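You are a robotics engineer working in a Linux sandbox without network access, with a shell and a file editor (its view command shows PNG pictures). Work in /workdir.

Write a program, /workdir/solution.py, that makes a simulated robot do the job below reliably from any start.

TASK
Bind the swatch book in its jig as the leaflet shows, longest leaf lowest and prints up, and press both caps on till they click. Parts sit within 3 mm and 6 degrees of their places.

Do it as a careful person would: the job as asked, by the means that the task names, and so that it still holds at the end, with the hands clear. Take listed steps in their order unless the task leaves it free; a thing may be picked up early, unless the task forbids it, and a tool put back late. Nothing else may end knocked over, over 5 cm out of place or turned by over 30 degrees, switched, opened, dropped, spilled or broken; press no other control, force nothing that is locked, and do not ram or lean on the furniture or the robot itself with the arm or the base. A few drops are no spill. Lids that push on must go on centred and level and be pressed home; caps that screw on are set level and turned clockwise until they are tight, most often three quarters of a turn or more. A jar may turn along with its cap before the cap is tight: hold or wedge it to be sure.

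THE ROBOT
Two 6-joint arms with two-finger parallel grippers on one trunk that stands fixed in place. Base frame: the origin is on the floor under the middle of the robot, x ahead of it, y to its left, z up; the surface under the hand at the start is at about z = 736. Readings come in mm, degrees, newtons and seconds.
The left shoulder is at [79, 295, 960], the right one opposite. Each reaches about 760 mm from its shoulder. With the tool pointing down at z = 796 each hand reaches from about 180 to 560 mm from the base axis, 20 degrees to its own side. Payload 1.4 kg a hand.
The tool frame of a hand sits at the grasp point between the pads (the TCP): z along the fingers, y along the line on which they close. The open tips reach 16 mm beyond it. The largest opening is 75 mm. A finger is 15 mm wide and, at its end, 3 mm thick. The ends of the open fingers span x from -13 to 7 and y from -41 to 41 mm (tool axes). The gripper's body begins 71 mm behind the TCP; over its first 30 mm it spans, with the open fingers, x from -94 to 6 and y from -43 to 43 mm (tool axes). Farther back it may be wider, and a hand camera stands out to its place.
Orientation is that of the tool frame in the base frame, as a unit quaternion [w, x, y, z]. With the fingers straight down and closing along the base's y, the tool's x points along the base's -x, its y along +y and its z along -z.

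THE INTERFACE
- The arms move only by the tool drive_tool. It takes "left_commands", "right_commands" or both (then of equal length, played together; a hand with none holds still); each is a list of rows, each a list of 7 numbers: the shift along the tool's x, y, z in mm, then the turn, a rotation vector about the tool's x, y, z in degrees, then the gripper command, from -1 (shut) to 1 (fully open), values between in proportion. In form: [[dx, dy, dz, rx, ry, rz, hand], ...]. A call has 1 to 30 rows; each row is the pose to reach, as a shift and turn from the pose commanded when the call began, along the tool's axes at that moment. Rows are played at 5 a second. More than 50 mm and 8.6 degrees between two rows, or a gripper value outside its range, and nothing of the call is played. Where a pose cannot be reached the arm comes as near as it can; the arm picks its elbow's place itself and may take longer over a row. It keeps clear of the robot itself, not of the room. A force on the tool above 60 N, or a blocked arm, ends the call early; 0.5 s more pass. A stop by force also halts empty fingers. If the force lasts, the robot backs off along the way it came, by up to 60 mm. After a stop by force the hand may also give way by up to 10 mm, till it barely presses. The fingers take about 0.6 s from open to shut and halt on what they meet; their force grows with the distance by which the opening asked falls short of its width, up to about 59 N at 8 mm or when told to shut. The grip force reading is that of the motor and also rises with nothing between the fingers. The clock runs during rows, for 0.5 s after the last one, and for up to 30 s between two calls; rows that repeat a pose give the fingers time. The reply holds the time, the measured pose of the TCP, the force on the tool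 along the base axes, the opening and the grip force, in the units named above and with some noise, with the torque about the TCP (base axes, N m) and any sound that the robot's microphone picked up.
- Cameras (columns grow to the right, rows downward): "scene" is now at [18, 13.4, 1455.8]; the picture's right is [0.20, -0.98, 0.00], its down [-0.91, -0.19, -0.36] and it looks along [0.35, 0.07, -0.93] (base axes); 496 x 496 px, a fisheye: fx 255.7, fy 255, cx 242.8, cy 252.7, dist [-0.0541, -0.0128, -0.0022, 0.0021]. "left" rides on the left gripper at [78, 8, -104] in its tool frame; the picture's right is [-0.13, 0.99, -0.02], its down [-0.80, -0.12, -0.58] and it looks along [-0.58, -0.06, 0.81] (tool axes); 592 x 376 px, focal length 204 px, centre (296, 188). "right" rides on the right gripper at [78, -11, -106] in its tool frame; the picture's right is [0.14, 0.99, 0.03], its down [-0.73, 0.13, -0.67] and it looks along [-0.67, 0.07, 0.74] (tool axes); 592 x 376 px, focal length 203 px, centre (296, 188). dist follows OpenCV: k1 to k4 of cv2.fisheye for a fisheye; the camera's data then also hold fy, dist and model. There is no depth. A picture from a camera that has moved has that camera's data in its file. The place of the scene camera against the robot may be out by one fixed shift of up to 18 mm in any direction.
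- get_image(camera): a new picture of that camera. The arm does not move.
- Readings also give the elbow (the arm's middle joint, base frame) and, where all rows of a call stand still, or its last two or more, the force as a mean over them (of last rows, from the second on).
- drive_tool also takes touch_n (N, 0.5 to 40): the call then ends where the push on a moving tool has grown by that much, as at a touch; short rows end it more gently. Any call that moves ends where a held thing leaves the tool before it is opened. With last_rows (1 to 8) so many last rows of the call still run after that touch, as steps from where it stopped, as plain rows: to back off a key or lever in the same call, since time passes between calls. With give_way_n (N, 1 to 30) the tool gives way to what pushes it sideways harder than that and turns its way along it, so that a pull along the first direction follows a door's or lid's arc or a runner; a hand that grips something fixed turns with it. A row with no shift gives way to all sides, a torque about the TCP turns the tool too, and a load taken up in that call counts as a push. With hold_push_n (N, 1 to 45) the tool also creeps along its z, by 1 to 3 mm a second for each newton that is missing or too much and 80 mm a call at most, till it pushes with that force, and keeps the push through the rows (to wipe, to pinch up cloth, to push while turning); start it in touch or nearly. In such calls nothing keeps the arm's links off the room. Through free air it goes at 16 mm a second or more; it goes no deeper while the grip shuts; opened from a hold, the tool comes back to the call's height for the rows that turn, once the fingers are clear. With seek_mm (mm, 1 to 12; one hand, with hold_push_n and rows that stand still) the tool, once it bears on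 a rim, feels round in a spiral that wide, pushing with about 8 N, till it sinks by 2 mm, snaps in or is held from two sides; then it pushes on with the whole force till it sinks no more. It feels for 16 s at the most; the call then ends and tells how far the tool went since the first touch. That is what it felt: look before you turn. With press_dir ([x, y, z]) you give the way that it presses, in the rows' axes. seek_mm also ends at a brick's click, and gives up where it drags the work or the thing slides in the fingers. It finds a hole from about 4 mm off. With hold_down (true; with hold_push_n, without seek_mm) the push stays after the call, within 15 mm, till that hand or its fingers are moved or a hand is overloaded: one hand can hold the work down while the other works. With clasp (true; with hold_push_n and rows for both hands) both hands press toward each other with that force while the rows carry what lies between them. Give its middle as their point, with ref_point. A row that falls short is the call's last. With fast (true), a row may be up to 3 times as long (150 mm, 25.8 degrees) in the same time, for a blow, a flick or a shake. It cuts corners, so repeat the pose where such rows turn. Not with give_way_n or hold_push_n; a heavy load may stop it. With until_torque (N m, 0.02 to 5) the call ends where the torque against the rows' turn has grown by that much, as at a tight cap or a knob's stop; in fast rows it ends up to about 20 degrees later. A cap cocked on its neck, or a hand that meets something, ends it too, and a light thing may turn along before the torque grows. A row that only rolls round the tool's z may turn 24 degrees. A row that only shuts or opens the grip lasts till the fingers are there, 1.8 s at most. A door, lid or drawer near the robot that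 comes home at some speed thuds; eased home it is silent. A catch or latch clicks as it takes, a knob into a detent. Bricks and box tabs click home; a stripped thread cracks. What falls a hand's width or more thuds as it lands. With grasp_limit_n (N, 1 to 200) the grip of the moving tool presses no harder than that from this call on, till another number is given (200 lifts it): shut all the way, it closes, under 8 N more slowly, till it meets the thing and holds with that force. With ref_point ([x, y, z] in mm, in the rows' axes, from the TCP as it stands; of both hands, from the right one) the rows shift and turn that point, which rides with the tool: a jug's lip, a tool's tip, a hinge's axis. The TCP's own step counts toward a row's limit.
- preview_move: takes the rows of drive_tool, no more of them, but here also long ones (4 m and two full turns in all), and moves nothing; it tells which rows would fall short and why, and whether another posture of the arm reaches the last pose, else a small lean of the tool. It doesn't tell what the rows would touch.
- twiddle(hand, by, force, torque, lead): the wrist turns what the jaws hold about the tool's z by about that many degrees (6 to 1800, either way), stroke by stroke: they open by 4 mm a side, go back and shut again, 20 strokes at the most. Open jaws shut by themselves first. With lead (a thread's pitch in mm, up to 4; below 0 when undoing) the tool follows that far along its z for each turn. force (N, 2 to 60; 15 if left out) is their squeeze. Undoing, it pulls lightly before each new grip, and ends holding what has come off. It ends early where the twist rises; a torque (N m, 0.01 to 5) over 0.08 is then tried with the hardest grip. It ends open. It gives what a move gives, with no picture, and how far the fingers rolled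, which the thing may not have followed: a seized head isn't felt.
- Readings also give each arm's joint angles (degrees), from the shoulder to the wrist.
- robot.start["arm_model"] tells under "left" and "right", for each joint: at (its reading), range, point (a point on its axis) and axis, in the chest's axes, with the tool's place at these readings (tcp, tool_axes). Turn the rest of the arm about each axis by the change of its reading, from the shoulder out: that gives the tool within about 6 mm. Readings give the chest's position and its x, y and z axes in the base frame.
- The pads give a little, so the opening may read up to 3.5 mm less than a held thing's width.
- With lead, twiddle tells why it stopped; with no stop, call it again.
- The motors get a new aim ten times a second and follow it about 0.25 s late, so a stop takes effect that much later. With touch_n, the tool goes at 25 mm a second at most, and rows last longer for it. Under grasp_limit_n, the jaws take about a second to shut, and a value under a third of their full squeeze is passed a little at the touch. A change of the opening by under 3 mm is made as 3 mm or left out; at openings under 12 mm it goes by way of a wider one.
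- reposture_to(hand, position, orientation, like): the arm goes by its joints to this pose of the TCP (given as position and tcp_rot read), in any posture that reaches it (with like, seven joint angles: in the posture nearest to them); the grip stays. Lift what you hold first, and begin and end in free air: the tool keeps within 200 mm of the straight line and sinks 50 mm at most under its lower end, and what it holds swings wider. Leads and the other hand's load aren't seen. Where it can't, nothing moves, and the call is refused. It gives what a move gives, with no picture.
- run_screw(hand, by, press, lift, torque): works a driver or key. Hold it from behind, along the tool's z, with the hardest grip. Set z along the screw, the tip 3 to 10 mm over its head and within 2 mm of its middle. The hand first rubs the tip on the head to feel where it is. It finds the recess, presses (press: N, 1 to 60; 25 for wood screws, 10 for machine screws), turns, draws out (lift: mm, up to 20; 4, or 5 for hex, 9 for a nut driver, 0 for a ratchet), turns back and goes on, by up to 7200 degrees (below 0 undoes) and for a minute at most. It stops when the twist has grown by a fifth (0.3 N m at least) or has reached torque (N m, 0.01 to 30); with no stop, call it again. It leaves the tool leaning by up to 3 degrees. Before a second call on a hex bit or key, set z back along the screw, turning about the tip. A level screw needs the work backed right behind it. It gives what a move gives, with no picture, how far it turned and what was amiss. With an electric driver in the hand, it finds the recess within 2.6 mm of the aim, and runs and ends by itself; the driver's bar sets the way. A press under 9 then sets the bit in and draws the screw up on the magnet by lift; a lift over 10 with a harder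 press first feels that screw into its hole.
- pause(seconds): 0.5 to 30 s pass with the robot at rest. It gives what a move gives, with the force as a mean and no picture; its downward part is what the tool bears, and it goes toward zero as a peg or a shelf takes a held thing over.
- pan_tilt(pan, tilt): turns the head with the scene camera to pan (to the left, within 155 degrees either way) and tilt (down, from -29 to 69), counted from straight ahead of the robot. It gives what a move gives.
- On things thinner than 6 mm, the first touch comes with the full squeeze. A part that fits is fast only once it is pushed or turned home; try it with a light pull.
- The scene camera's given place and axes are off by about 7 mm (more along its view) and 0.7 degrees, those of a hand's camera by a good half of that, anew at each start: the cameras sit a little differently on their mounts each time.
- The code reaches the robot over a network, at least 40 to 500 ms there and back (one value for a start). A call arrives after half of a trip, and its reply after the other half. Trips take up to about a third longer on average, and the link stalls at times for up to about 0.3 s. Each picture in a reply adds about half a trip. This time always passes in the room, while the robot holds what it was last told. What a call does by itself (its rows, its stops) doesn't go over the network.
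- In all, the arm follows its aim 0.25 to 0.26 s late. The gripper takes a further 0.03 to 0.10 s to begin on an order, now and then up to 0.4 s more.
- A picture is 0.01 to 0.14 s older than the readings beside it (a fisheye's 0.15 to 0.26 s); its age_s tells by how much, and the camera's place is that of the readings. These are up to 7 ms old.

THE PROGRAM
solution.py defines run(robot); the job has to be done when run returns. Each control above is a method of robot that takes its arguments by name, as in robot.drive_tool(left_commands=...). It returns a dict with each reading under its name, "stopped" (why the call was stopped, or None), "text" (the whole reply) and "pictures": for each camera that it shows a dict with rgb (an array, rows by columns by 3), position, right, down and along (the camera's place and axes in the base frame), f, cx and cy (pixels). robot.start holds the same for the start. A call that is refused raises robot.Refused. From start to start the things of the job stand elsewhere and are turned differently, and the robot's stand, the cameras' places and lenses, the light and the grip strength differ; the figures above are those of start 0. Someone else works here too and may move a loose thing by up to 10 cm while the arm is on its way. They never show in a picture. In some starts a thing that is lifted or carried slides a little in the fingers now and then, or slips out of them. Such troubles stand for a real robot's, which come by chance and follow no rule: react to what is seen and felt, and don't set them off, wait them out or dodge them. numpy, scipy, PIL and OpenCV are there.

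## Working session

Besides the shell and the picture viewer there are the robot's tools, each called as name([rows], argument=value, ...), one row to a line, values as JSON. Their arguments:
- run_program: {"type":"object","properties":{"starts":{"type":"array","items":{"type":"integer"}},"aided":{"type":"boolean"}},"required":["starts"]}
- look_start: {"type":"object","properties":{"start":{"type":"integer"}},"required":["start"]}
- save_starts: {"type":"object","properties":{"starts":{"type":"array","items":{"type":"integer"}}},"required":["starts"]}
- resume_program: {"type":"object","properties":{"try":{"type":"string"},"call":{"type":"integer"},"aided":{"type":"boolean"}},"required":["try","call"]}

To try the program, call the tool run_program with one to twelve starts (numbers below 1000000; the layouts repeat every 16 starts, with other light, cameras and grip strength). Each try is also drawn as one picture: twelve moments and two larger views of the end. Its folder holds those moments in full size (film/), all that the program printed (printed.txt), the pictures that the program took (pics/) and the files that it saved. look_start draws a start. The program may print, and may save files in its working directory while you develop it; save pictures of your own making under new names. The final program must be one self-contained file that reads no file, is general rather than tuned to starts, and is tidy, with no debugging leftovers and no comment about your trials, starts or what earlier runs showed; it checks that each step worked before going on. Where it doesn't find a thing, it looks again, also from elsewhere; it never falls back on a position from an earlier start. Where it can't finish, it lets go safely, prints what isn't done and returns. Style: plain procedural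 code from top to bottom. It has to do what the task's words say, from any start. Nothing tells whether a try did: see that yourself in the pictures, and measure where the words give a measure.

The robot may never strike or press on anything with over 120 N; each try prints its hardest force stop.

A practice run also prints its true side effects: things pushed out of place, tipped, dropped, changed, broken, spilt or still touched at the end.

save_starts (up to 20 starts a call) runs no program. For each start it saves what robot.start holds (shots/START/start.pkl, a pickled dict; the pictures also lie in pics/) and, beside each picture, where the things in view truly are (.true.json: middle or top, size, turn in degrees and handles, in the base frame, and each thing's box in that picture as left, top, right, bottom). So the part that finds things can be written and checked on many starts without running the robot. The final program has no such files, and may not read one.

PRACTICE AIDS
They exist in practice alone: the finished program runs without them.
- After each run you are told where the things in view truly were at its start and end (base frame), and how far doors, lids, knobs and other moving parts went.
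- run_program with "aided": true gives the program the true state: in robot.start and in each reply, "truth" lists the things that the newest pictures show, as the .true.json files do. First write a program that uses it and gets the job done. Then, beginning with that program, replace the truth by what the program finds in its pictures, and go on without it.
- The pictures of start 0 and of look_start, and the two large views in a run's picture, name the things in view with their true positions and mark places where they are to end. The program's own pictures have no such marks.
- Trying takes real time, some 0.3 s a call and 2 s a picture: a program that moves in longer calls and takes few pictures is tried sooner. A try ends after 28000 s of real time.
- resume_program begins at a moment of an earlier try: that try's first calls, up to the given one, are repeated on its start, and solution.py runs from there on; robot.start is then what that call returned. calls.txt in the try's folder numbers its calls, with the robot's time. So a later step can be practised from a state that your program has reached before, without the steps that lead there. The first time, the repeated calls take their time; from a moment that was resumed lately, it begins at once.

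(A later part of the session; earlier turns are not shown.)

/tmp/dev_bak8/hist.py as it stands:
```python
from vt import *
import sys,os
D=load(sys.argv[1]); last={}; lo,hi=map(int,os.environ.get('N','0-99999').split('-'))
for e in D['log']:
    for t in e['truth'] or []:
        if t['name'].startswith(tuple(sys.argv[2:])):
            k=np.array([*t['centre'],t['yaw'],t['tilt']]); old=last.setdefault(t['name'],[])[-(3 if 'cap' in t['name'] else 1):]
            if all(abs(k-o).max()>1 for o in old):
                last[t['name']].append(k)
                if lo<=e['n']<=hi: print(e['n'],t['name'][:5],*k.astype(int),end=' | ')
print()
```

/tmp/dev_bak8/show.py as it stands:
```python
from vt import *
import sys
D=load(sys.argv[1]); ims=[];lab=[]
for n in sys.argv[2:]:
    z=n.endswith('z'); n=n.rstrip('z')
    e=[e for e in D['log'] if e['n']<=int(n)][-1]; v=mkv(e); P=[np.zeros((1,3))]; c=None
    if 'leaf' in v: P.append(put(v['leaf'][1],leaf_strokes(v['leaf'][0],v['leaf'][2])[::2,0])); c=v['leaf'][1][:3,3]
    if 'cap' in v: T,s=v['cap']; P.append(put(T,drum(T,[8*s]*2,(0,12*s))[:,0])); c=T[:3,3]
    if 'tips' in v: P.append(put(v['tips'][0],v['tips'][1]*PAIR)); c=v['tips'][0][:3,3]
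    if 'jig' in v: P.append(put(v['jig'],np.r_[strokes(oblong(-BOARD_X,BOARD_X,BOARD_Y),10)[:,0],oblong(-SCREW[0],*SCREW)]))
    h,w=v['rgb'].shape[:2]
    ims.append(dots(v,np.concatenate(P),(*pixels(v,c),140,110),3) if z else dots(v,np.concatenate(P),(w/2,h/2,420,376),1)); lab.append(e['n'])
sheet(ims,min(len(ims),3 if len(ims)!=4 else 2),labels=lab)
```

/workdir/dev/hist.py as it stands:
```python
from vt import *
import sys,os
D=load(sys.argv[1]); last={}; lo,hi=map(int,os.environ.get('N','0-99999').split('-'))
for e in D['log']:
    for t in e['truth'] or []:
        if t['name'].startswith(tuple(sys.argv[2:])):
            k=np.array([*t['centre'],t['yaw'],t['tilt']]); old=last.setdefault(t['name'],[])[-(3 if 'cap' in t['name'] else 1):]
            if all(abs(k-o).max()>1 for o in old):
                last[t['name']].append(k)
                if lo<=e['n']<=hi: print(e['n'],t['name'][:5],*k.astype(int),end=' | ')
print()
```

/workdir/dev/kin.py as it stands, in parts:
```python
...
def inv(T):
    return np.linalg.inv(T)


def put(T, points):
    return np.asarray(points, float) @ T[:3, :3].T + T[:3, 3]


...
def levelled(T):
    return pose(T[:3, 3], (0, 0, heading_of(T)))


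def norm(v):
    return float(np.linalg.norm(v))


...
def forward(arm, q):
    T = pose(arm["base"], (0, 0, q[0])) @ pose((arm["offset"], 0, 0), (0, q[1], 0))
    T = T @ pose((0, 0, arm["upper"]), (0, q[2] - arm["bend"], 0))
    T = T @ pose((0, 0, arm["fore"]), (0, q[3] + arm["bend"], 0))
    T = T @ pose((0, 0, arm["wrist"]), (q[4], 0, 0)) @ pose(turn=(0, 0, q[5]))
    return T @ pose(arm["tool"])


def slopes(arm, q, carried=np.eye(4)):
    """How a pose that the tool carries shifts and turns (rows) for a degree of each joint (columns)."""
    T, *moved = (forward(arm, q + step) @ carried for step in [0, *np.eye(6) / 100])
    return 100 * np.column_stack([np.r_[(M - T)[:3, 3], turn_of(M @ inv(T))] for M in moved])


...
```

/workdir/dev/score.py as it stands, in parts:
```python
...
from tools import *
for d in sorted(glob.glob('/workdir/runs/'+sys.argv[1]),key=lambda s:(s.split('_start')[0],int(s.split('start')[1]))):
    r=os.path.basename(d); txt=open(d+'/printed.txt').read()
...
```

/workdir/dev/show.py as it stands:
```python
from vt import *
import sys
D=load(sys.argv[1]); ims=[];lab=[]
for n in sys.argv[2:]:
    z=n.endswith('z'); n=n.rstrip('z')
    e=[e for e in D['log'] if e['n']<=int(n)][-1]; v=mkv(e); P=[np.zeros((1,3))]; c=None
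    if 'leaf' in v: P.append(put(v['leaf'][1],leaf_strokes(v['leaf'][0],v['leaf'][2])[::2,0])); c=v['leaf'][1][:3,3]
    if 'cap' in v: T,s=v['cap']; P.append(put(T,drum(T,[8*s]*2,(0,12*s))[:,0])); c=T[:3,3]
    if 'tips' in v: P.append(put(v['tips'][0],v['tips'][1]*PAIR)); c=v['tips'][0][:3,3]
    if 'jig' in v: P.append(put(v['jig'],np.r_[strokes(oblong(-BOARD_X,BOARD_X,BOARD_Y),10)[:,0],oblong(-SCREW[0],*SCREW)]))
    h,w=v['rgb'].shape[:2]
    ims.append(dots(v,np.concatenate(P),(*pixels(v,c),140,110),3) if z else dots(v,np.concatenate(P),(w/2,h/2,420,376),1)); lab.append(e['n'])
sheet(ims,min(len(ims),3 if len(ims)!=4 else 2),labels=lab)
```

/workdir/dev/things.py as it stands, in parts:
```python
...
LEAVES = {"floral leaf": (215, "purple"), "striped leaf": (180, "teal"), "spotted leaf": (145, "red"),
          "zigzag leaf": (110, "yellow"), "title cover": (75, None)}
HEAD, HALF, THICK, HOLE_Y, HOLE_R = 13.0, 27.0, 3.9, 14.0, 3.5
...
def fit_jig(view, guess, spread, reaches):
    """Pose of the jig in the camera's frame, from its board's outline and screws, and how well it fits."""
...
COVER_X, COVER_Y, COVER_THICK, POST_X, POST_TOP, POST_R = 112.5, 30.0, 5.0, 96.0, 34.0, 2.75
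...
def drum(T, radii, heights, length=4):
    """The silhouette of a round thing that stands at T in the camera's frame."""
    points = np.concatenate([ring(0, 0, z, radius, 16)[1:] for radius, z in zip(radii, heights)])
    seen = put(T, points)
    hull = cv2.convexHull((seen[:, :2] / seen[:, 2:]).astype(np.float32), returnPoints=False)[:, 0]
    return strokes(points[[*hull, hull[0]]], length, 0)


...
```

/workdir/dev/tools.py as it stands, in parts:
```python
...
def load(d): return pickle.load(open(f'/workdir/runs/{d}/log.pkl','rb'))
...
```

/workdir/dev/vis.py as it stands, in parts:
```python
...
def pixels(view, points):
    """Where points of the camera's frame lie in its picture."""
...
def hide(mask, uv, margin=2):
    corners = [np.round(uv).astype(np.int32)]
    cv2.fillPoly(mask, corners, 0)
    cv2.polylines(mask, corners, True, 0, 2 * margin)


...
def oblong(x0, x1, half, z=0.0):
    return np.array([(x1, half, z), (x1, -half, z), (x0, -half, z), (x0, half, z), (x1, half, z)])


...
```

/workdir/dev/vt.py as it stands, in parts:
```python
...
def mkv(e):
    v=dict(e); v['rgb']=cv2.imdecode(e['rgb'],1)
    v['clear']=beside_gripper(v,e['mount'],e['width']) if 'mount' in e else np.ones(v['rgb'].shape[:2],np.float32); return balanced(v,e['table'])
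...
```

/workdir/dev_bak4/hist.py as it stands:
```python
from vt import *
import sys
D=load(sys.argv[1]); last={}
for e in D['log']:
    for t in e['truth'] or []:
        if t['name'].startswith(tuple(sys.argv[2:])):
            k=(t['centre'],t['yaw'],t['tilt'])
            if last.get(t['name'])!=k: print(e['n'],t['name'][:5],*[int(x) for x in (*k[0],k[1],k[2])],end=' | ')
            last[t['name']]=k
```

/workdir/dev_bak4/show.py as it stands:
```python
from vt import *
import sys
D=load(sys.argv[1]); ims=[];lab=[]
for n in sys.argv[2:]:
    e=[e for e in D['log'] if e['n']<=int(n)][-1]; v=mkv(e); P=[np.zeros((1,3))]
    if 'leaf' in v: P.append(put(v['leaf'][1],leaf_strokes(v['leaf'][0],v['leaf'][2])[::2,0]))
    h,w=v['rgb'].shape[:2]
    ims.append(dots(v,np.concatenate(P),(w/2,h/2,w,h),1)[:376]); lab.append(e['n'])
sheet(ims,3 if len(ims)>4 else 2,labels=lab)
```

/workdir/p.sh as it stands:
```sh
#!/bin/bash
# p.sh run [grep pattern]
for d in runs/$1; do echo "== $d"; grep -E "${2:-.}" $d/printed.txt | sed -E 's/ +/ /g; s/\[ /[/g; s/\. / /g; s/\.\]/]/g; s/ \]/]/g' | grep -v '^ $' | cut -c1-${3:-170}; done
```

```bash
cd /workdir; ./p.sh '044_start1631' '^#(5[2-9][0-9]|6[0-5][0-9]|12[2-5][0-9]) ' 80 | grep -E 'hover|entered|tips'; cd dev; python3 - <<'P'
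from vt import *
np.set_printoptions(precision=2,suppress=True,linewidth=200)
D=load('044_start1631')
for n,h,q,need,kick,rest,q2 in D['taps']:
    if 530<n<575 or 1222<n<1250: print(n,'need',need[3:],'kick',kick[3:],'got',q2-q)
P
```

```text
#522 hover [1.1 8.3 -14.6 -2.4 -0.2 -0.3] taps 2 elbow 78
#524 hover [2.7 7.8 -15 -2 0.6 -0.2] taps 1 elbow 78
#532 tips [112.28 13.95] 0.565 True
#540 hover [-0 -5.2 8.8 -0.9 -0.7 -0.1] taps 5 elbow 54
#549 hover [3.8 -0.4 22.2 -0.6 -1.5 -0.2] taps 7 elbow 54
#555 hover [4 -10.3 15 -2.2 -1.3 -0.1] taps 5 elbow 54
#561 hover [-1.1 -3.7 5.8 -0.9 0 0.2] taps 3 elbow 54
#566 hover [3.6 -0.2 20.9 -0.6 -1.3 -0.2] taps 4 elbow 54
#575 hover [2.6 -9.2 12 -2 -0.6 -0] taps 7 elbow 55
#583 hover [-0.1 -5.2 7.7 -1 -1 0.3] taps 5 elbow 55
#588 hover [3.3 -0.5 18.9 -0.4 -2 -0.2] taps 4 elbow 55
#595 hover [3.6 -9.1 9.3 -1.6 -1.2 -0.2] taps 6 elbow 55
#597 entered [0.7 -2.4 -0.1 0.2 -1.4 0.1]
#600 tips [112.87 14.18] 0.549 True
#608 hover [-3.6 -5.4 10 -0.7 -0.1 -0.5] taps 5 elbow 55
#614 hover [1.3 -1 25 -0.4 -2.6 -0.1] taps 5 elbow 55
#619 hover [3.8 -11.3 23.4 -2.1 -2.7 -1] taps 4 elbow 54
#626 hover [3.3 -4.5 8.4 -0.9 -0.8 0.7] taps 4 elbow 53
#632 hover [3.2 -1.7 14.2 -0.2 -1 0.2] taps 5 elbow 53
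#641 hover [2.3 -2.7 17.2 -0.7 -0.5 -0.1] taps 7 elbow 52
#648 hover [-0.4 -8.9 -1.4 -0.6 -0.5 0.1] taps 4 elbow 52
#653 hover [2 -1.9 6.1 1.6 -1.9 -0.2] taps 4 elbow 53
#654 hover [0.2 -0.1 -0.2 1.5 -1.6 0] taps 0 elbow 53
#656 entered [0.1 -0.5 -3.1 1.5 -1.8 0]
#658 entered [0.2 -0.5 -3.1 1.5 -1.8 0.1] again
#1220 tips [112.84 13.28] 0.876 True
#1226 hover [0.4 -2.6 6.5 -0.8 0.2 -0.6] taps 3 elbow 53
#1232 hover [1.9 -2.6 7.8 -1.4 -0.2 0.1] taps 5 elbow 54
#1239 hover [1.1 -2.2 6.3 -1.3 0 -0.1] taps 6 elbow 54
#1245 hover [-0.1 -2.5 6.3 -0.5 -0.2 -0.1] taps 3 elbow 52
#1247 hover [2.3 -2.5 8.1 -0.6 -1.1 -0] taps 1 elbow 52
#1249 entered [0.4 -2.4 -2.1 -0.6 -0.7 -0]
#1251 entered [0.8 -3.9 -4.9 -0.9 -1.2 0] again
536 need [ 0.34 -0.6  -0.  ] kick [ 1.39 -2.93  0.  ] got [-0.18 -0.36  0.33  0.32 -0.43 -0.17]
537 need [-0.33 -0.6   0.  ] kick [-2.37 -3.05  0.  ] got [ 0.    0.01 -0.3  -0.21 -0.5   0.  ]
538 need [ 0.17 -0.35  0.  ] kick [ 1.06 -2.59  0.  ] got [ 0.05 -0.07  0.07  0.5  -0.43 -0.  ]
539 need [-0.37  0.25  0.  ] kick [-2.54  1.79  0.  ] got [-0.04  0.04 -0.1  -0.02  0.22  0.01]
540 need [-0.27 -0.1   0.  ] kick [-2.44 -2.04  0.  ] got [ 0.01  0.04 -0.32  0.   -0.11  0.1 ]
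542 need [-0.6   0.6  -0.32] kick [-3.1   2.51 -1.56] got [-0.01 -0.15  0.25 -0.03  0.54 -0.42]
543 need [-0.6   0.59  0.  ] kick [-3.1   2.54  0.  ] got [ 0.04  0.05 -0.07 -0.34  0.51  0.09]
544 need [-0.6   0.22  0.  ] kick [-3.1   1.85  0.  ] got [-0.   -0.04  0.08 -0.05  0.38 -0.09]
545 need [-0.6  -0.17  0.14] kick [-3.1  -2.18  1.57] got [-0.09  0.02 -0.03 -0.15 -0.17  0.31]
546 need [-0.6  -0.29 -0.23] kick [-3.1  -2.42 -1.31] got [-0.05 -0.01  0.02 -0.28 -0.22 -0.31]
547 need [-0.59 -0.23  0.  ] kick [-3.07 -2.35  0.  ] got [ 0.11 -0.03  0.02  0.03 -0.21 -0.01]
548 need [-0.59  0.33  0.  ] kick [-3.08  1.95  0.  ] got [-0.07  0.03 -0.03 -0.15  0.23  0.01]
549 need [-0.44 -0.12  0.  ] kick [-2.78 -2.13  0.  ] got [ 0.06  0.04 -0.16 -0.43 -0.23 -0.02]
551 need [ 0.6  -0.14 -0.  ] kick [ 1.9  -2.11  0.  ] got [-0.01 -0.13  0.24  0.84 -0.24 -0.05]
552 need [ 0.54  0.07 -0.  ] kick [1.78 1.5  0.  ] got [ 0.01  0.02 -0.03  0.4   0.09 -0.  ]
553 need [ 0.16  0.   -0.  ] kick [1.12 0.   0.  ] got [ 0.02  0.01  0.    0.6  -0.    0.  ]
554 need [-0.44  0.08 -0.  ] kick [-2.77  1.5   0.  ] got [-0.13 -0.09  0.13 -0.17  0.11 -0.  ]
555 need [-0.42 -0.42 -0.  ] kick [-2.73 -2.6   0.  ] got [ 0.08  0.06 -0.05 -0.28 -0.29 -0.  ]
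559 need [ 0.19 -0.6   0.32] kick [ 1.09 -3.05  1.8 ] got [-0.19 -0.31 -0.6   1.02 -0.58  0.08]
560 need [-0.33 -0.6   0.  ] kick [-2.56 -3.06  0.  ] got [ 0.01  0.07 -0.12 -0.26 -0.69  0.01]
561 need [ 0.05 -0.19  0.  ] kick [ 0.81 -2.18  0.  ] got [ 0.02  0.   -0.01 -0.01 -0.21  0.1 ]
563 need [-0.6   0.6  -0.28] kick [-3.1   2.53 -1.34] got [-0.08 -0.11  0.09 -0.05  0.48 -0.22]
564 need [-0.6   0.37 -0.  ] kick [-3.1   2.15  0.  ] got [ 0.1   0.06 -0.09 -0.31  0.41  0.  ]
565 need [-0.6   0.27 -0.  ] kick [-3.1   1.93  0.  ] got [-0.04 -0.    0.01 -0.39  0.18 -0.  ]
566 need [-0.42 -0.   -0.  ] kick [-2.73  0.    0.  ] got [ 0.04 -0.   -0.02 -0.32  0.12  0.01]
568 need [ 0.6  -0.47 -0.  ] kick [ 1.94 -2.72  0.  ] got [-0.06 -0.15  0.28  0.98 -0.33 -0.01]
569 need [ 0.09 -0.33 -0.  ] kick [ 0.88 -2.55  0.  ] got [ 0.   -0.01 -0.01  0.3  -0.4   0.  ]
570 need [-0.2   0.08 -0.  ] kick [-2.3   1.61  0.  ] got [-0.04 -0.05  0.11  0.09  0.12  0.  ]
571 need [-0.41 -0.16 -0.  ] kick [-2.71 -2.15  0.  ] got [ 0.04  0.06 -0.13 -0.01 -0.22 -0.02]
572 need [-0.26  0.2  -0.  ] kick [-2.42  1.82  0.  ] got [ 0.03 -0.   -0.01 -0.01  0.22  0.  ]
573 need [-0.24  0.   -0.  ] kick [-2.38  0.    0.  ] got [-0.12 -0.02  0.05 -0.54  0.01  0.01]
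574 need [ 0.22 -0.33 -0.  ] kick [ 1.15 -2.44  0.  ] got [ 0.04  0.03 -0.1   0.59 -0.21  0.  ]
1224 need [-0.   -0.14 -0.6 ] kick [ 0.   -1.96 -2.29] got [-0.11 -0.19  0.04  0.14  0.01 -0.34]
1225 need [-0.26 -0.56 -0.41] kick [-2.2  -2.91 -2.08] got [ 0.01 -0.07  0.1  -0.37 -0.32 -0.41]
1226 need [ 0.   -0.21  0.  ] kick [ 0.   -2.33  0.  ] got [-0.02  0.02 -0.01 -0.02 -0.19 -0.09]
1228 need [0.28 0.35 0.  ] kick [1.75 2.47 0.  ] got [-0.11 -0.07  0.07  0.18  0.51 -0.11]
1229 need [-0.   -0.56  0.  ] kick [ 0.   -3.01  0.  ] got [-0.   -0.07  0.14 -0.03 -0.33 -0.02]
1230 need [-0.13 -0.24  0.  ] kick [-1.86 -2.38  0.  ] got [ 0.08  0.1  -0.07 -0.47 -0.28  0.02]
1231 need [0.47 0.36 0.  ] kick [2.19 2.37 0.  ] got [-0.03 -0.04  0.03  0.25  0.49 -0.01]
1232 need [ 0.16 -0.25  0.  ] kick [ 1.72 -2.37  0.  ] got [ 0.01 -0.02  0.05  0.21 -0.09 -0.  ]
1234 need [ 0.13  0.12 -0.  ] kick [1.62 1.81 0.  ] got [ 0.03 -0.14  0.28  0.    0.17 -0.05]
1235 need [-0.13  0.   -0.  ] kick [-1.65  0.    0.  ] got [-0.07 -0.01 -0.05 -0.55  0.01 -0.01]
1236 need [ 0.43 -0.19 -0.  ] kick [ 2.33 -2.28  0.  ] got [-0.04 -0.03  0.1   0.71 -0.12 -0.  ]
1237 need [-0.4  -0.22 -0.  ] kick [-1.97 -2.34  0.  ] got [ 0.04  0.12  0.19 -0.12 -0.18  0.01]
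1238 need [-0.44  0.09 -0.  ] kick [-2.26  1.71  0.  ] got [-0.01 -0.09  0.24 -0.36  0.1  -0.01]
1239 need [-0.32 -0.   -0.  ] kick [-2.07  0.    0.  ] got [ 0.03  0.   -0.13 -0.23 -0.    0.01]
1243 need [-0.   -0.33 -0.  ] kick [ 0.   -2.56  0.  ] got [-0.19 -0.11 -0.04  0.21 -0.28 -0.2 ]
1244 need [-0.3 -0.6  0. ] kick [-2.1 -3.1  0. ] got [ 0.05  0.05 -0.06 -0.09 -0.49  0.02]
1245 need [-0.13 -0.1   0.  ] kick [-1.9  -2.11  0.  ] got [-0.01  0.02 -0.07 -0.18 -0.1   0.1 ]
1247 need [ 0.28  0.54 -0.  ] kick [1.81 2.6  0.  ] got [ 0.01 -0.1   0.14  0.13  0.6  -0.02]
```

```bash
cd /workdir/dev; python3 -W ignore t_jig.py 044_start1631 530-620; python3 -W ignore show.py 044_start1631 532 541 550 535z 541z 1246
```

```text
532  -1.1   3.1  -9.7 |  -0.7  -0.3  -6.0 |  -0.7  -0.3  -6.1 |  -0.6  -0.8  -8.8 | 0.92 0.92
535  -0.9   3.3  -9.5 |  -1.7   0.1  -6.2 |  -1.6   0.3  -5.7 |  -1.7  -0.5  -8.3 | 0.81 0.81
541  -1.1   2.8  -8.1 |  -0.9   3.8   2.8 |  -1.0   1.9  -2.6 |  -1.1   0.4  -7.1 | 0.74 0.75
550  -1.0   2.3  -7.8 |  -0.8  -0.2  -4.4 |  -0.8   1.2  -1.9 |  -0.9  -0.2  -6.4 | 0.6 0.65
558  -1.3   3.5  -9.5 |  -1.8   0.4  -6.0 |  -1.7   1.0  -4.2 |  -1.8  -0.2  -8.1 | 0.79 0.81
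562  -1.4   2.2  -8.5 |  -1.1   3.0   2.5 |  -1.1   1.2  -2.6 |  -1.2  -0.2  -6.8 | 0.81 0.75
567  -1.2   2.3  -7.9 |  -1.2  -0.0  -5.0 |  -1.3   1.1  -1.8 |  -1.4  -0.3  -6.1 | 0.73 0.68
578  -0.9   2.5  -8.3 |  -1.7  -0.2  -6.5 |  -1.6   1.3  -2.3 |  -1.6  -0.1  -6.4 | 0.8 0.8
584  -1.5   2.5  -7.9 |  -1.3   2.7   2.2 |  -1.3   1.0  -2.3 |  -1.4  -0.2  -6.0 | 0.68 0.65
589  -2.2   3.1  -8.7 |  -1.2   0.1  -8.0 |  -1.6   1.7  -3.3 |  -1.6   0.5  -7.1 | 0.78 0.78
597  -2.0   2.6  -9.8 |  -1.8  -0.2  -5.5 |  -1.7   0.4  -3.5 |  -1.7  -0.9  -7.8 | 0.86 0.88
600  -4.7   1.4  -6.8 |  -1.5   0.3  -6.1 |  -1.5   0.5  -5.5 |  -1.4   0.5  -5.5 | 0.73 0.69
603  -0.5   3.5  -8.9 |  -0.7   0.5  -5.8 |  -1.0   0.3  -6.1 |  -1.0   0.1  -7.1 | 0.8 0.79
609  -2.0   2.3  -8.6 |  -3.8   3.2   2.1 |  -2.5   1.8  -2.2 |  -2.6   0.3  -6.7 | 0.52 0.45
615  -1.8   2.2  -8.8 |  -3.4   0.1  -0.6 |  -2.4   1.6  -2.2 |  -2.4   0.3  -6.9 | 0.3 0.25
```

View /workdir/pics/a.png

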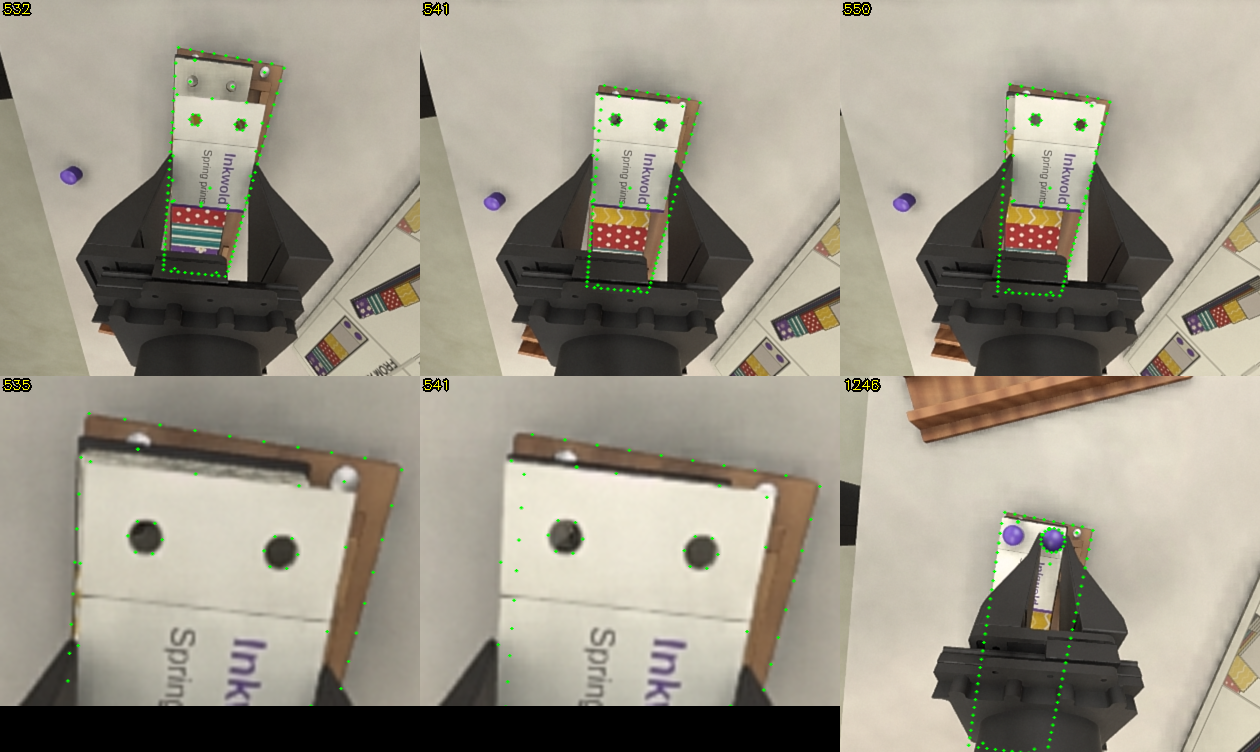

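```bash
cd /workdir/dev; cat > t_jig2.py <<'P'
from t_jig import *
import os
from multiprocessing import Pool
VAR=[(3,0),(1,0),(.5,0),(3,1),(1,1),(.5,1)]
def one(r):
    D=load(r); G=[]; last=-99
    for e in D['log']:
        held=('leaf' in e and 48<e['width']<60) or ('cap' in e and 10<e['width']<19)
        if not('jig' in e and held and 'book' in e): last=-99; continue
        if last<0: G.append([]); prev=[None]*len(VAR)
        last=e['n']; o=[]; v0=mkv(e)
        if 'leaf' in e: name,T,s=e['leaf']; hide(v0['clear'],pixels(v0,put(T,s*oblong(HEAD-LEAVES[name][0],HEAD,HALF,-2))),4); mid=(s*(HEAD-LEAVES[name][0]/2),0,-2)
        else: T,s=e['cap']; name='post '; hide(v0['clear'],pixels(v0,put(T,drum(T,[s*8]*2,(0,s*12))[:,0]))); mid=(0,0,7*s)
        t=sorted([t['centre'] for t in e['truth'] if t['name'][:5]==name[:5]],key=lambda c:norm(c-put(e['pose']@T,mid)))
        for k,(sz,m) in enumerate(VAR):
            v=dict(v0,clear=v0['clear'].copy()); g=inv(v['pose'])@levelled(D['job']['jig'] if prev[k] is None else prev[k]); sp=(3,3,3 if prev[k] is None else sz,.5,.5,.7)
            J,q=fit_jig(v,g,sp,(8,4))
            if m:
                P=pixels(v,put(J@e['book'][0],s*np.vstack([oblong(-POST_X-COVER_X,COVER_X-POST_X,COVER_Y,z) for z in (0,5)]+[oblong(-62,HEAD,HALF,5+3.9*(list(LEAVES)+['post ']).index(name))])))
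                hide(v['clear'],cv2.convexHull(P.astype(np.float32))[:,0],1); J,q=fit_jig(v,g,sp,(8,4))
            prev[k]=v['pose']@J
            if t: o.append([*(put(inv(J)@T,mid)-put(inv(D['job']['jig']),t[0])),q])
        if t: G[-1].append(o)
    A=np.concatenate([np.array(g) for g in G if g]); dev=A[...,:3]-np.median(A[...,:3],0)
    return r[9:]+' %3d '%len(A)+' | '.join('%.1f %.1f %.1f/%4.1f q%.2f'%(*dev[:,k].std(0),abs(dev[:,k,2]).max(),np.percentile(A[:,k,3],3)) for k in range(len(VAR)))
print(VAR); print('\n'.join(Pool(2).map(one,[os.path.basename(d) for d in sorted(glob.glob('/workdir/runs/'+sys.argv[1]))])))
P
OMP_NUM_THREADS=1 python3 -W ignore t_jig2.py '044*'; cat > t_dip.py <<'P'
from vt import *
import os,sys
R=[]
for d in sorted(glob.glob('/workdir/runs/'+sys.argv[1])):
    D=load(os.path.basename(d)); L=D['log']
    for a,b in zip(L,L[1:]):
        s=' '.join(b.get('said',[]))
        if 'entered' in s and 'again' not in s:
            arm=[x for x in D['job']['arms'] if x['hand']==b['hand']][0]; q=([a['joints']]+[t[-1] for t in D['taps'] if a['n']<t[0]<b['n']])[-1]
            H=b['mount']@(b['leaf'][1] if 'leaf' in b else b['cap'][0]); P=[(forward(arm,x+arm['error'])@H)[:3,3] for x in (a['joints'],q,b['joints'])]
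            z=float(re.search(r'hover \[([^\]]*)',' '.join(a['said'])).group(1).split()[2])+P[1][2]-P[0][2]; E=np.array(re.search(r'entered \[([^\]]*)',s).group(1).split(),float)
            u=(P[1]-arm['base'])[:2]; u/=norm(u); J=slopes(arm,q+arm['error'],H); ratio=J[:2,1]@u/J[2,1]
            R.append((q[2],'%s %4d el %3.0f hov %4.1f short %4.1f out %4.1f seen %4.1f dq %s'%(d[-4:],b['n'],q[2],z,z+7+P[2][2]-P[1][2],(P[2]-P[1])[:2]@u+ratio*z,E[2],' '.join('%.1f'%x for x in (b['joints']-q)[1:4]))))
R.sort(); print('\n'.join(r[1] for r in R[:30]+R[30::3]))
P
python3 -W ignore t_dip.py '044*'
```

```text
[(3, 0), (1, 0), (0.5, 0), (3, 1), (1, 1), (0.5, 1)]
1601  42 0.5 0.7 0.6/ 1.3 q0.84 | 0.5 0.7 0.6/ 1.2 q0.84 | 0.5 0.7 0.6/ 1.2 q0.84 | 0.5 0.7 0.6/ 1.3 q0.84 | 0.5 0.7 0.6/ 1.2 q0.84 | 0.5 0.7 0.6/ 1.2 q0.84
1603  41 0.4 0.4 0.8/ 1.6 q0.80 | 0.3 0.4 0.8/ 1.5 q0.80 | 0.4 0.4 0.8/ 1.6 q0.80 | 0.4 0.4 0.8/ 1.6 q0.80 | 0.3 0.4 0.8/ 1.5 q0.80 | 0.4 0.4 0.8/ 1.6 q0.80
1604  40 0.7 0.4 0.9/ 1.9 q0.72 | 0.7 0.4 0.9/ 1.9 q0.72 | 0.7 0.5 0.8/ 1.8 q0.72 | 0.7 0.4 0.9/ 1.8 q0.74 | 0.7 0.4 0.9/ 1.9 q0.74 | 0.7 0.4 0.9/ 1.9 q0.74
1606  47 0.7 0.4 1.2/ 3.3 q0.84 | 0.7 0.4 1.2/ 3.2 q0.84 | 0.7 0.4 1.1/ 3.3 q0.85 | 0.5 0.4 1.2/ 3.3 q0.87 | 0.5 0.4 1.2/ 3.2 q0.87 | 0.5 0.4 1.1/ 3.3 q0.87
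1607  35 0.8 0.5 0.8/ 1.9 q0.82 | 0.8 0.5 0.8/ 1.8 q0.82 | 0.8 0.5 0.8/ 1.7 q0.84 | 0.8 0.5 0.8/ 1.9 q0.82 | 0.8 0.5 0.8/ 1.8 q0.82 | 0.8 0.5 0.8/ 1.7 q0.84
1615  79 1.6 0.8 2.4/ 6.3 q0.30 | 1.6 0.7 2.3/ 6.1 q0.30 | 1.6 0.7 2.5/ 6.0 q0.30 | 1.0 0.7 2.1/ 6.7 q0.27 | 1.0 0.8 2.1/ 6.2 q0.25 | 1.0 0.8 2.1/ 6.0 q0.25
1618  38 0.4 0.4 0.8/ 2.1 q0.84 | 0.4 0.4 0.8/ 2.1 q0.84 | 0.4 0.4 0.8/ 2.2 q0.84 | 0.4 0.4 0.8/ 2.1 q0.84 | 0.4 0.4 0.8/ 2.1 q0.84 | 0.4 0.4 0.8/ 2.2 q0.84
1631 159 0.7 1.7 4.3/11.3 q0.61 | 0.7 1.1 3.1/ 8.2 q0.55 | 0.8 0.8 2.7/ 8.5 q0.55 | 0.8 1.3 4.0/11.3 q0.39 | 0.7 0.7 3.3/10.2 q0.39 | 0.6 0.7 3.2/10.0 q0.45
1631  917 el  51 hov 21.6 short 16.4 out  3.3 seen -3.7 dq 2.0 -1.2 0.9
1631  303 el  52 hov 10.6 short -0.7 out  0.0 seen -6.2 dq 2.0 0.0 -0.7
1604  163 el  52 hov 10.7 short  1.0 out -0.3 seen -4.2 dq 1.6 0.9 -1.2
1631 1249 el  53 hov  6.9 short  3.5 out  1.0 seen -2.1 dq 0.7 1.0 -1.6
1631  835 el  53 hov 14.4 short 12.1 out  3.1 seen  5.4 dq 1.4 -0.6 0.1
1631  262 el  53 hov  5.6 short  2.9 out  0.1 seen -1.5 dq 0.8 0.7 -1.0
1631  770 el  53 hov 16.2 short 15.7 out  4.6 seen -3.6 dq 1.1 -0.4 -0.1
1631  656 el  53 hov -0.2 short  2.5 out  0.6 seen -3.1 dq 0.6 -0.2 -0.4
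1631  984 el  54 hov 11.8 short -3.3 out -1.1 seen -10.8 dq 2.6 -0.3 -0.4
1631  712 el  54 hov 10.5 short 10.0 out  2.4 seen  5.5 dq 1.0 -0.2 -0.2
1607  226 el  54 hov  6.3 short  1.8 out -1.4 seen -4.2 dq 1.2 0.6 -0.6
1607   80 el  54 hov  3.9 short  1.1 out -1.1 seen -4.9 dq 0.5 1.3 -1.4
1631  209 el  55 hov  8.7 short  2.9 out  0.2 seen -2.4 dq 1.5 -0.1 -0.4
1631  597 el  55 hov  8.4 short  2.7 out  3.0 seen -0.1 dq 1.5 -0.0 -1.2
1604  254 el  55 hov  5.9 short  1.9 out  0.3 seen -3.5 dq 1.3 0.2 -0.7
1604  322 el  56 hov 10.2 short  1.2 out  0.6 seen -4.7 dq 2.0 -0.0 -0.6
1615  142 el  56 hov  9.7 short -3.0 out -2.0 seen -9.4 dq 1.7 0.9 -1.2
1631  140 el  56 hov 10.3 short  1.5 out -0.1 seen -3.6 dq 1.5 0.5 -0.9
1615  291 el  57 hov 10.4 short  5.7 out  3.1 seen  2.0 dq 1.0 0.9 -1.8
1615  237 el  57 hov 10.1 short  9.9 out  4.2 seen -0.8 dq 0.8 0.4 -1.3
1631  391 el  57 hov  7.9 short -1.4 out -0.7 seen -7.4 dq 1.7 0.3 -0.9
1631  485 el  57 hov  7.1 short  0.8 out -1.3 seen -5.0 dq 1.5 -0.1 -0.1
1604   90 el  58 hov  5.2 short -0.1 out -0.8 seen -5.2 dq 0.8 1.4 -1.6
1631 1148 el  58 hov 13.8 short -0.9 out -1.3 seen -6.8 dq 2.4 0.1 -0.5
1604  386 el  59 hov  5.8 short  0.7 out -0.2 seen -5.6 dq 0.7 1.4 -1.7
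1606  509 el  59 hov  5.4 short  1.4 out  0.3 seen -5.3 dq 1.5 0.0 -0.7
1631 1084 el  60 hov  9.8 short  7.4 out  1.2 seen  1.7 dq 1.1 -0.0 -0.3
1607  407 el  60 hov  4.4 short  1.0 out  0.8 seen -4.9 dq 0.6 1.3 -1.9
1615  189 el  61 hov  9.3 short  6.3 out  3.4 seen -0.8 dq 1.1 0.2 -1.2
1615  762 el  61 hov  9.2 short  0.2 out  0.3 seen -6.8 dq 1.2 1.4 -2.0
1601  277 el  62 hov  6.5 short  2.4 out  1.5 seen -3.8 dq 1.4 0.0 -0.8
1607  273 el  63 hov  7.9 short  2.2 out -0.5 seen -4.6 dq 1.3 0.7 -0.9
1601  175 el  64 hov  8.9 short  1.8 out  1.2 seen -4.6 dq 1.4 0.9 -1.5
1606  122 el  66 hov  6.6 short  0.2 out -0.4 seen -5.6 dq 1.2 1.2 -1.7
1604  581 el  67 hov  8.3 short  0.3 out  0.5 seen -6.0 dq 1.4 0.8 -1.6
1604  467 el  70 hov  5.8 short  1.3 out  0.9 seen -5.0 dq 1.4 0.2 -0.9
1606  461 el  71 hov  6.7 short  1.4 out -0.2 seen -4.5 dq 1.4 0.6 -1.1
1603  659 el  82 hov  3.1 short -0.2 out -0.1 seen -6.6 dq 1.2 0.6 -1.3
1603   82 el  91 hov  4.3 short -1.5 out -0.6 seen -6.7 dq 1.6 0.8 -1.7
1603  172 el  97 hov  3.3 short -1.5 out -0.9 seen -7.1 dq 1.6 0.5 -1.3
1603  405 el  98 hov  3.5 short  0.5 out -0.3 seen -3.9 dq 1.3 0.6 -1.3
1618 1064 el 110 hov  6.9 short -0.5 out -1.0 seen -6.0 dq 2.3 0.6 -1.5
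```

```bash
cd /workdir; for d in runs/044* runs/037* runs/032_start16{00,14}; do echo -n "${d: -4} "; grep -E "^#[0-9]+ cover" $d/printed.txt | tail -1 | sed -E 's/ +/ /g; s/#[0-9]+ cover//' | tr '\n' ' '; grep -E " bound .*\[" $d/printed.txt | sed -E 's/.*\[ *//; s/\].*//' | awk '{printf "%s/%s ",$3,$4}'; grep -E " on post" $d/printed.txt | sed -E 's/.*\[ *//; s/\].*//' | awk '{printf " c%s",$3}'; echo; done; ./p.sh '044_start1618' 'CHECK|SETBACK|take|found|plan|shove|pushes|REPLY' 120 | head -42
```

```text
1601  [90.8 -0.1 0. 0. 0. -0.1] 0.94 0.979 -1./-0.2 -0.5/0.1 0.9/0.1 -0.6/0. -0.3/-0.5  c-2.2 c-3.2 c-2. c-2.5
1603  [89.9 -0.2 0. 0. 0. -0. ] 0.93 1 -1.2/0.3 -0.2/0.2 -1.4/-0.5 -0.9/0.7 0.9/0.1  c-1.6 c-2.1 c-1. c-1.7
1604  [95.7 -0.2 4. 0. 0. 0.1] 1.02 0.923 1.6/0.1 1.8/-0.3 -0.6/0.4 -1.1/0.6 -0.3/1.8  c-5.1 c-5.4 c-3.9 c-3.8
1606  [95. -0.1 0. 0. 0. 0. ] 0.973 0.958 -0.9/-0.1 -0.8/-0.4 -0.4/-0.5 -0.7/0.4 -0.4/-0.1  c-0.8 c-2.6 c-2. c-2.4
1607  [89.6 -0.6 0. 0. 0. -0.3] 0.917 0.979 0.2/0.4 0.7/0.1 1.4/0.4 0.9/0.3 1.3/0.3  c-1.8 c-2.2 c-0.8 c-1.5
1615  [112.1 13.5 4. 0. 0. 2.1] 1.07 0.768 0.9/0.1 22.4/-0.6 23.2/-0.5 24.3/-1. 22.2/-0.6 23.1/-0.9 24./-1.1 22.1/-0.6 21.5/-0.6 24.9/0.3 
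1618  [95.6 -0.1 0. 0. 0. -0. ] 0.985 0.99 -1.3/0.1 0.1/0.2 0.4/0.2 -0.4/-0.2 -0.3/-0.2  c-1.1 c-1.6 c-1.1 c-1.6
1631  [112. 13.3 4. 0. 0. 2. ] 1.06 0.821 -2.2/0.2 -1.3/0.4 0.5/0.1 -1.4/-0.4 -0.1/-0.6  c-1.5 c-2.3 c0. c0. c0.2
1601  [90.7 -0.3 0. 0. 0. -0.1] 0.939 1 -0.7/0.2 -0.1/0.1 0.5/0.2 -1.1/0.1 
1603 
1611  [93.2 -8. 4. 0. 0. -5.5] 1.05 0.878 0.9/-0. 0.3/-0.2 2.8/0.5 0.1/0.4 1.2/0.4  c-2.8 c-4.3 c-2.6 c-3.1
1612  [95.4 -0.2 0. 0. 0. 0.1] 0.98 1 -1.7/0.3 -0.2/0.6 1.1/-0. -0.8/-0.1 0.1/0.2  c-1.3 c-1.7 c-1. c-1.9
1618  [95.7 -0.2 0. 0. 0. -0. ] 0.985 1 -1.8/0.3 -1./-0.2 -0.1/0.1 -1.9/-0.3 -0.7/-0.1  c-1.4 c-2.6 c-1.4 c-2.5
1631  [93.5 -5.5 4. 0. 0. 2.3] 1.08 0.889 
1600  [103.1 -0.3 4. 0. 0. -0.1] 1.08 0.911 -1.9/0.4 -1.6/0.2 0.3/0.3 -1.9/0.4 -0.3/-0.4  c-1.5 c-2.7 c-1.4 c-1.9
1614  [101.2 -0.1 4. 0. 0. 0.1] 1.06 1 -0.4/-0. -0.3/-0.5 -0.6/-0.7 0.2/-0.4 0.4/-0.3  c0.3 c-0.4 c-0.9 c-1.1
== runs/044_start1618
#33 CHECKPOINT floral leaf
#43 found floral leaf 0.939 [253 568.5 773.1 1.1 -0.2 107]
#49 take left [-42.7 0 10.9 179.3 0 15.7] 0.94 [253.2 568.5 770.9 1.4 -0.4 106.9]
#91 CHECKPOINT striped leaf
#98 found striped leaf 0.976 [351.8 -271.7 761.6 -2.6 -1.5 -104.1]
#112 take right [-32.7 0 10.8 179.3 0 15.7] 0.985 [351.7 -270.6 761.3 -1.5 -0.8 -104.2]
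#140 found striped leaf 0.941 [231.4 0.8 738.5 1 -0.4 111.2]
#161 take left [-44.1 0 13.8 178.5 0 23.5] 0.97 [230.8 -3.7 745.9 -0.3 0.5 111.1]
#198 CHECKPOINT spotted leaf
#205 found spotted leaf 0.941 [349.3 564.5 751 -7.2 7.7 108.8]
#208 take left [-21.4 0 12.6 179.8 0 7.9] 0.986 [349.3 565.1 749.6 -4.8 10.3 108.5]
#239 CHECKPOINT zigzag leaf
#251 found zigzag leaf 0.963 [177.8 487.9 757.5 -13.6 -18.4 107.7]
#361 take left [-17.3 -0 10.8 -0 -170 -0] 1 [168.2 494.2 754.7 -13.2 -21 107.2]
#374 REPLY ["left hand out of reach, approached as far as the arm can: row 6 (row 6: the arm would meet the robot's body
#374 SETBACK the arm fell short
#403 found zigzag leaf 0.963 [177.2 488.4 754.7 -13.6 -18.4 107.6]
#426 pushes 0 13.6 0.488 5.31
#446 SETBACK not where it was expected
#453 REPLY ["left hand out of reach, approached as far as the arm can: row 8 (row 8: the arm would meet the robot's body
#453 SETBACK the arm fell short
#479 found zigzag leaf 0.93 [177.5 488.8 755.6 -13.6 -18.9 107.5]
#592 take left [-23.4 -0 9.6 -0 -155 -0] 1 [167.4 493 752.4 -13.2 -20.5 107.4]
#601 SETBACK not where it was expected
#618 found zigzag leaf 0.966 [204.9 480.7 765.4 6.2 -8.7 97.6]
#748 take left [-25.9 -0 10.5 -0 -165 -0] 1 [198.8 484.6 762.9 5.8 -10.8 97.4]
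#776 found zigzag leaf 1 [321.3 -42.3 736.8 -0.2 1.3 52]
#997 take right [-38.6 -0 12.6 -0 -175 -0] 1 [321.3 -40.7 741.2 -0.7 0.4 52.2]
#1020 found zigzag leaf 1 [265.7 148.2 744.9 -0.4 0.7 96]
#1026 take left [-41.4 0 12.6 179.8 0 7.9] 1 [267.1 147.1 743.2 -0.7 0.8 96]
#1070 CHECKPOINT title cover
#1077 found title cover 1 [456 -245.2 764.3 -0.6 -0.7 -111.6]
#1091 take right [-32.7 0 10.8 179.3 0 15.7] 1 [456.2 -243.8 763.3 -1.4 -0.8 -111.7]
#1117 found title cover 1 [247.8 125.2 745.2 -0.7 0.6 126.4]
#1124 take left [-41.4 0 12.6 179.8 0 7.9] 1 [249 124.1 743.5 -0.7 0.8 126.3]
#1158 CHECKPOINT square
#1160 CHECKPOINT 0
#1171 found cap 1 [281 8 741.6 0 0 0]
#1312 plan left [283.6 4.9 762.7 -70.2 -150.6 -9.2] [349.4 218.5 803.7 -28.7 -162.7 -3.8] True
#1316 SETBACK not where it was expected
#1322 found cap 0 [305.5 35.5 742.2 0 -0 -0]
```

```bash
cd /workdir; ./p.sh '044_start1618' '^#(3[67][0-9]|44[0-9]|45[0-9]|59[0-9]|60[0-9]|131[0-9]) ' 260;  ./p.sh '044_start1601' '^#(4[3-5][0-9]|5[2-6][0-9]) ' 100 | grep -v hover; cd dev; N=200-1400 python3 hist.py 044_start1618 zig post long; N=300-600 python3 hist.py 044_start1601 post short; python3 -W ignore show.py 044_start1618 361 446 592 601 618 1316
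```

```text
== runs/044_start1618
#361 take left [-17.3 -0 10.8 -0 -170 -0] 1 [168.2 494.2 754.7 -13.2 -21 107.2]
#366 hover [-7.7 -8.7 -11.1 1 -2.2 1.1] taps 2 elbow 149
#367 hover [-10.1 -9.9 -10.9 1.4 -2.9 1.3] taps 0 elbow 148
#369 high 4.69 [-3.9 -3.1 -4.4 0.1 -0.6 0.3] 2.44 0.5
#373 hover [-8.7 -7.6 -9.6 1.1 -2.7 1.3] taps 1 elbow 149
#374 REPLY ["left hand out of reach, approached as far as the arm can: row 6 (row 6: the arm would meet the robot's body; short by 4.0 mm and 1.0 degrees)"]
#374 SETBACK the arm fell short
#446 leaf quality 0.573
#446 SETBACK not where it was expected
#453 REPLY ["left hand out of reach, approached as far as the arm can: row 8 (row 8: the arm would meet the robot's body; short by 8.0 mm and 0.0 degrees)"]
#453 SETBACK the arm fell short
#592 take left [-23.4 -0 9.6 -0 -155 -0] 1 [167.4 493 752.4 -13.2 -20.5 107.4]
#596 hover [-5.6 -9.8 -12.6 0.9 -3.7 1.7] taps 1 elbow 135
#598 high 9.43 [-6.3 -7.6 -11 0.2 -2.4 -0.2] 4.93 0.5
#601 leaf quality 0.577
#601 SETBACK not where it was expected
#1312 plan left [283.6 4.9 762.7 -70.2 -150.6 -9.2] [349.4 218.5 803.7 -28.7 -162.7 -3.8] True
#1316 cap quality 0
#1316 SETBACK not where it was expected
== runs/044_start1601
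#436 high -0.286 [0.5 -0 0.4 -0.1 -0.4 0] 0 0.5
#437 width 14 15.2
#439 held cap [-1.9 -0 21.2 178.4 -0.1 23.6]
#442 tips [90.48 -0.73] 0.803 True
#449 cap quality 0.3
#449 SETBACK not where it was expected
#520 press 8 [1.6, -0.8, 7.8]
#521 REPLY ['heard: snap']
#521 press 14 [0.2, 0.1, 12.8]
#522 pressed [0.6 -0.1 -1.8 -0.2 0 0]
#528 on post 1 [0.2 0.3 -3.2 0.3 -0 0]
#528 CHECKPOINT 1
#533 scene caps [(0.88, array([538., 56])), (0.84, array([468., 186])), (0.48, array([464., 8])), (0
#535 REGAIN left False [-0.4 1.96 -2.06 1.32 -0.02 -0.46]
#537 found cap 1 [541.2 50 756.7 -0 0 -0]
#541 spots 42
#541 plan left [536.5 47.3 777.5 -166.5 -44.6 -29.4] [477 171.9 818.8 -116.4 -116.4 -20.5] True
#551 high 3.79 [0.8 0.9 -3.8 -0.7 -0 -0.1] 0 0.5
#557 high 3 [1.2 1.3 -2.8 -0.5 -0.5 -0.1] 0 2
#565 high 3.36 [1 1.3 -3.2 -0 -0 0] 0 3.5
#565 SETBACK the fingers did not get into place
#569 found cap 1 [540.8 50.5 756.8 0.1 -0 0]
618 zigza 218 429 750 -82 10 | 762 zigza 218 430 780 -81 11 | 776 zigza 297 -77 739 -128 0 | 1006 zigza 295 -78 767 -128 0 | 1020 zigza 272 111 739 -84 0 | 1038 zigza 272 110 768 -84 0 | 1040 zigza 364 157 795 -84 1 | 1043 zigza 366 176 784 -83 1 | 1046 zigza 369 177 784 -83 1 | 1057 zigza 368 175 786 -83 1 | 1061 zigza 370 176 786 -83 1 | 1064 zigza 364 178 772 -83 1 | 1066 zigza 364 178 764 -84 1 | 1070 zigza 364 178 762 -84 0 | 1316 post  209 51 744 112 0 | 
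305 short 540 -215 759 -86 0 | 439 post  347 -31 779 -95 1 | 442 post  452 153 812 -45 1 | 445 post  529 51 755 79 0 | 445 post  447 173 801 -44 1 | 462 post  348 -33 755 -94 0 | 488 post  347 -33 781 -95 1 | 492 post  529 51 755 79 0 | 492 post  450 154 810 175 1 | 495 post  446 175 802 175 1 | 499 post  446 173 801 175 1 | 501 post  529 51 755 79 0 | 501 post  445 174 790 175 1 | 505 post  445 174 787 175 0 | 522 post  444 174 785 175 0 | 528 post  529 51 755 79 0 | 569 post  441 180 785 176 0 | 586 post  527 53 778 79 1 | 593 post  364 81 755 78 0 | 
```

View /workdir/pics/a.png

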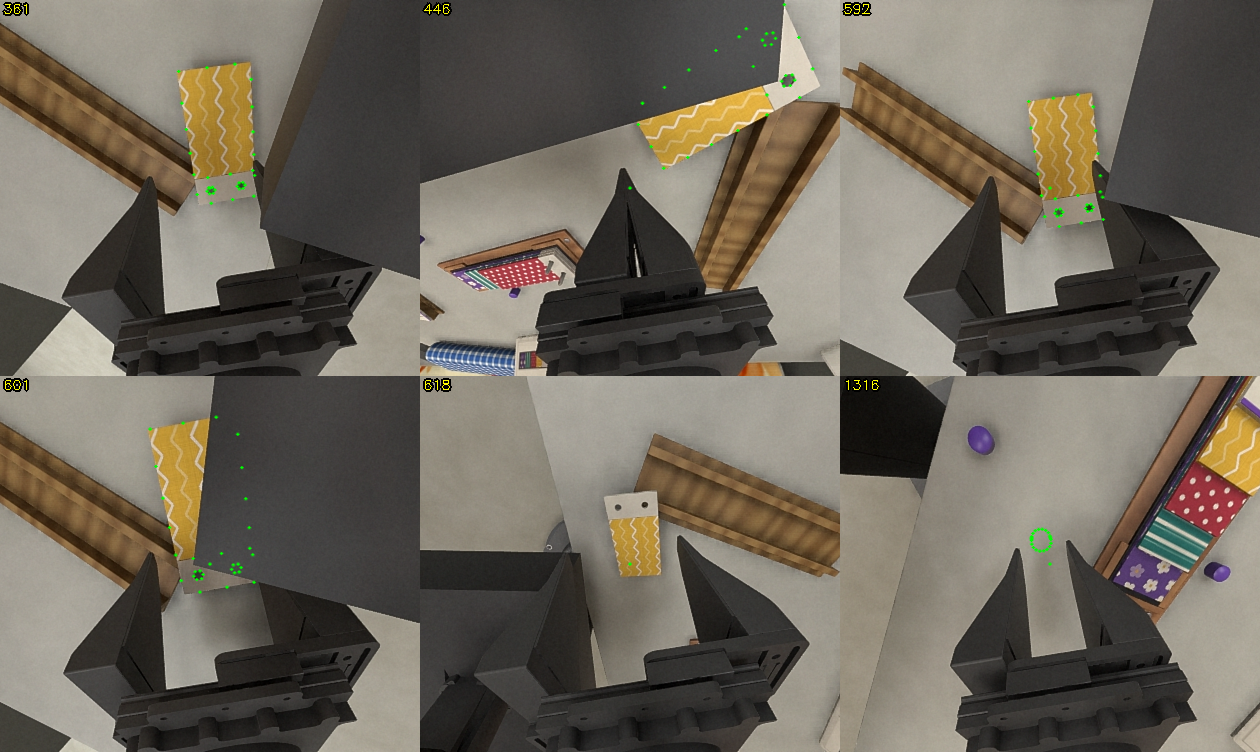

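```bash
cd /workdir/dev; python3 -W ignore - <<'P'
from vt import *
D=load('044_start1618')
for e in D['log']:
    if 250<=e['n']<=760 and e['hand']!='scene': print(e['n'],e['pose'][:3,3].round(),end='; ')
def ray(n,u,v):
    e=[e for e in D['log'] if e['n']==n][0]; d=e['pose'][:3,:3]@[(u+86-e['cx'])/e['f'],(v-e['cy'])/e['f'],1]; return e['pose'][:3,3],d/norm(d)
def tri(*R):
    A=sum(np.eye(3)-np.outer(d,d) for p,d in R); return np.linalg.solve(A,sum((np.eye(3)-np.outer(d,d))@p for p,d in R)).round()
print(); print(tri(ray(361,261,228),ray(592,1106-840,199),ray(601,194,565-376),ray(618,580-420,553-376)))
P
python3 -W ignore show.py 044_start1601 445z 449z 551 565z 439z 495z
```

```text
251 [ 209.  501. 1001.]; 361 [159. 399. 923.]; 364 [148. 407. 880.]; 367 [148. 408. 879.]; 369 [148. 406. 875.]; 372 [148. 406. 878.]; 403 [206. 539. 987.]; 446 [140. 419. 916.]; 479 [215. 542. 983.]; 592 [147. 424. 931.]; 595 [137. 430. 891.]; 598 [136. 433. 889.]; 601 [134. 431. 889.]; 618 [208. 532. 989.]; 748 [210. 384. 930.]; 751 [205. 390. 889.]; 753 [200. 384. 880.]; 756 [201. 387. 887.]; 759 [199. 384. 879.]; 
[151. 456. 837.]
```

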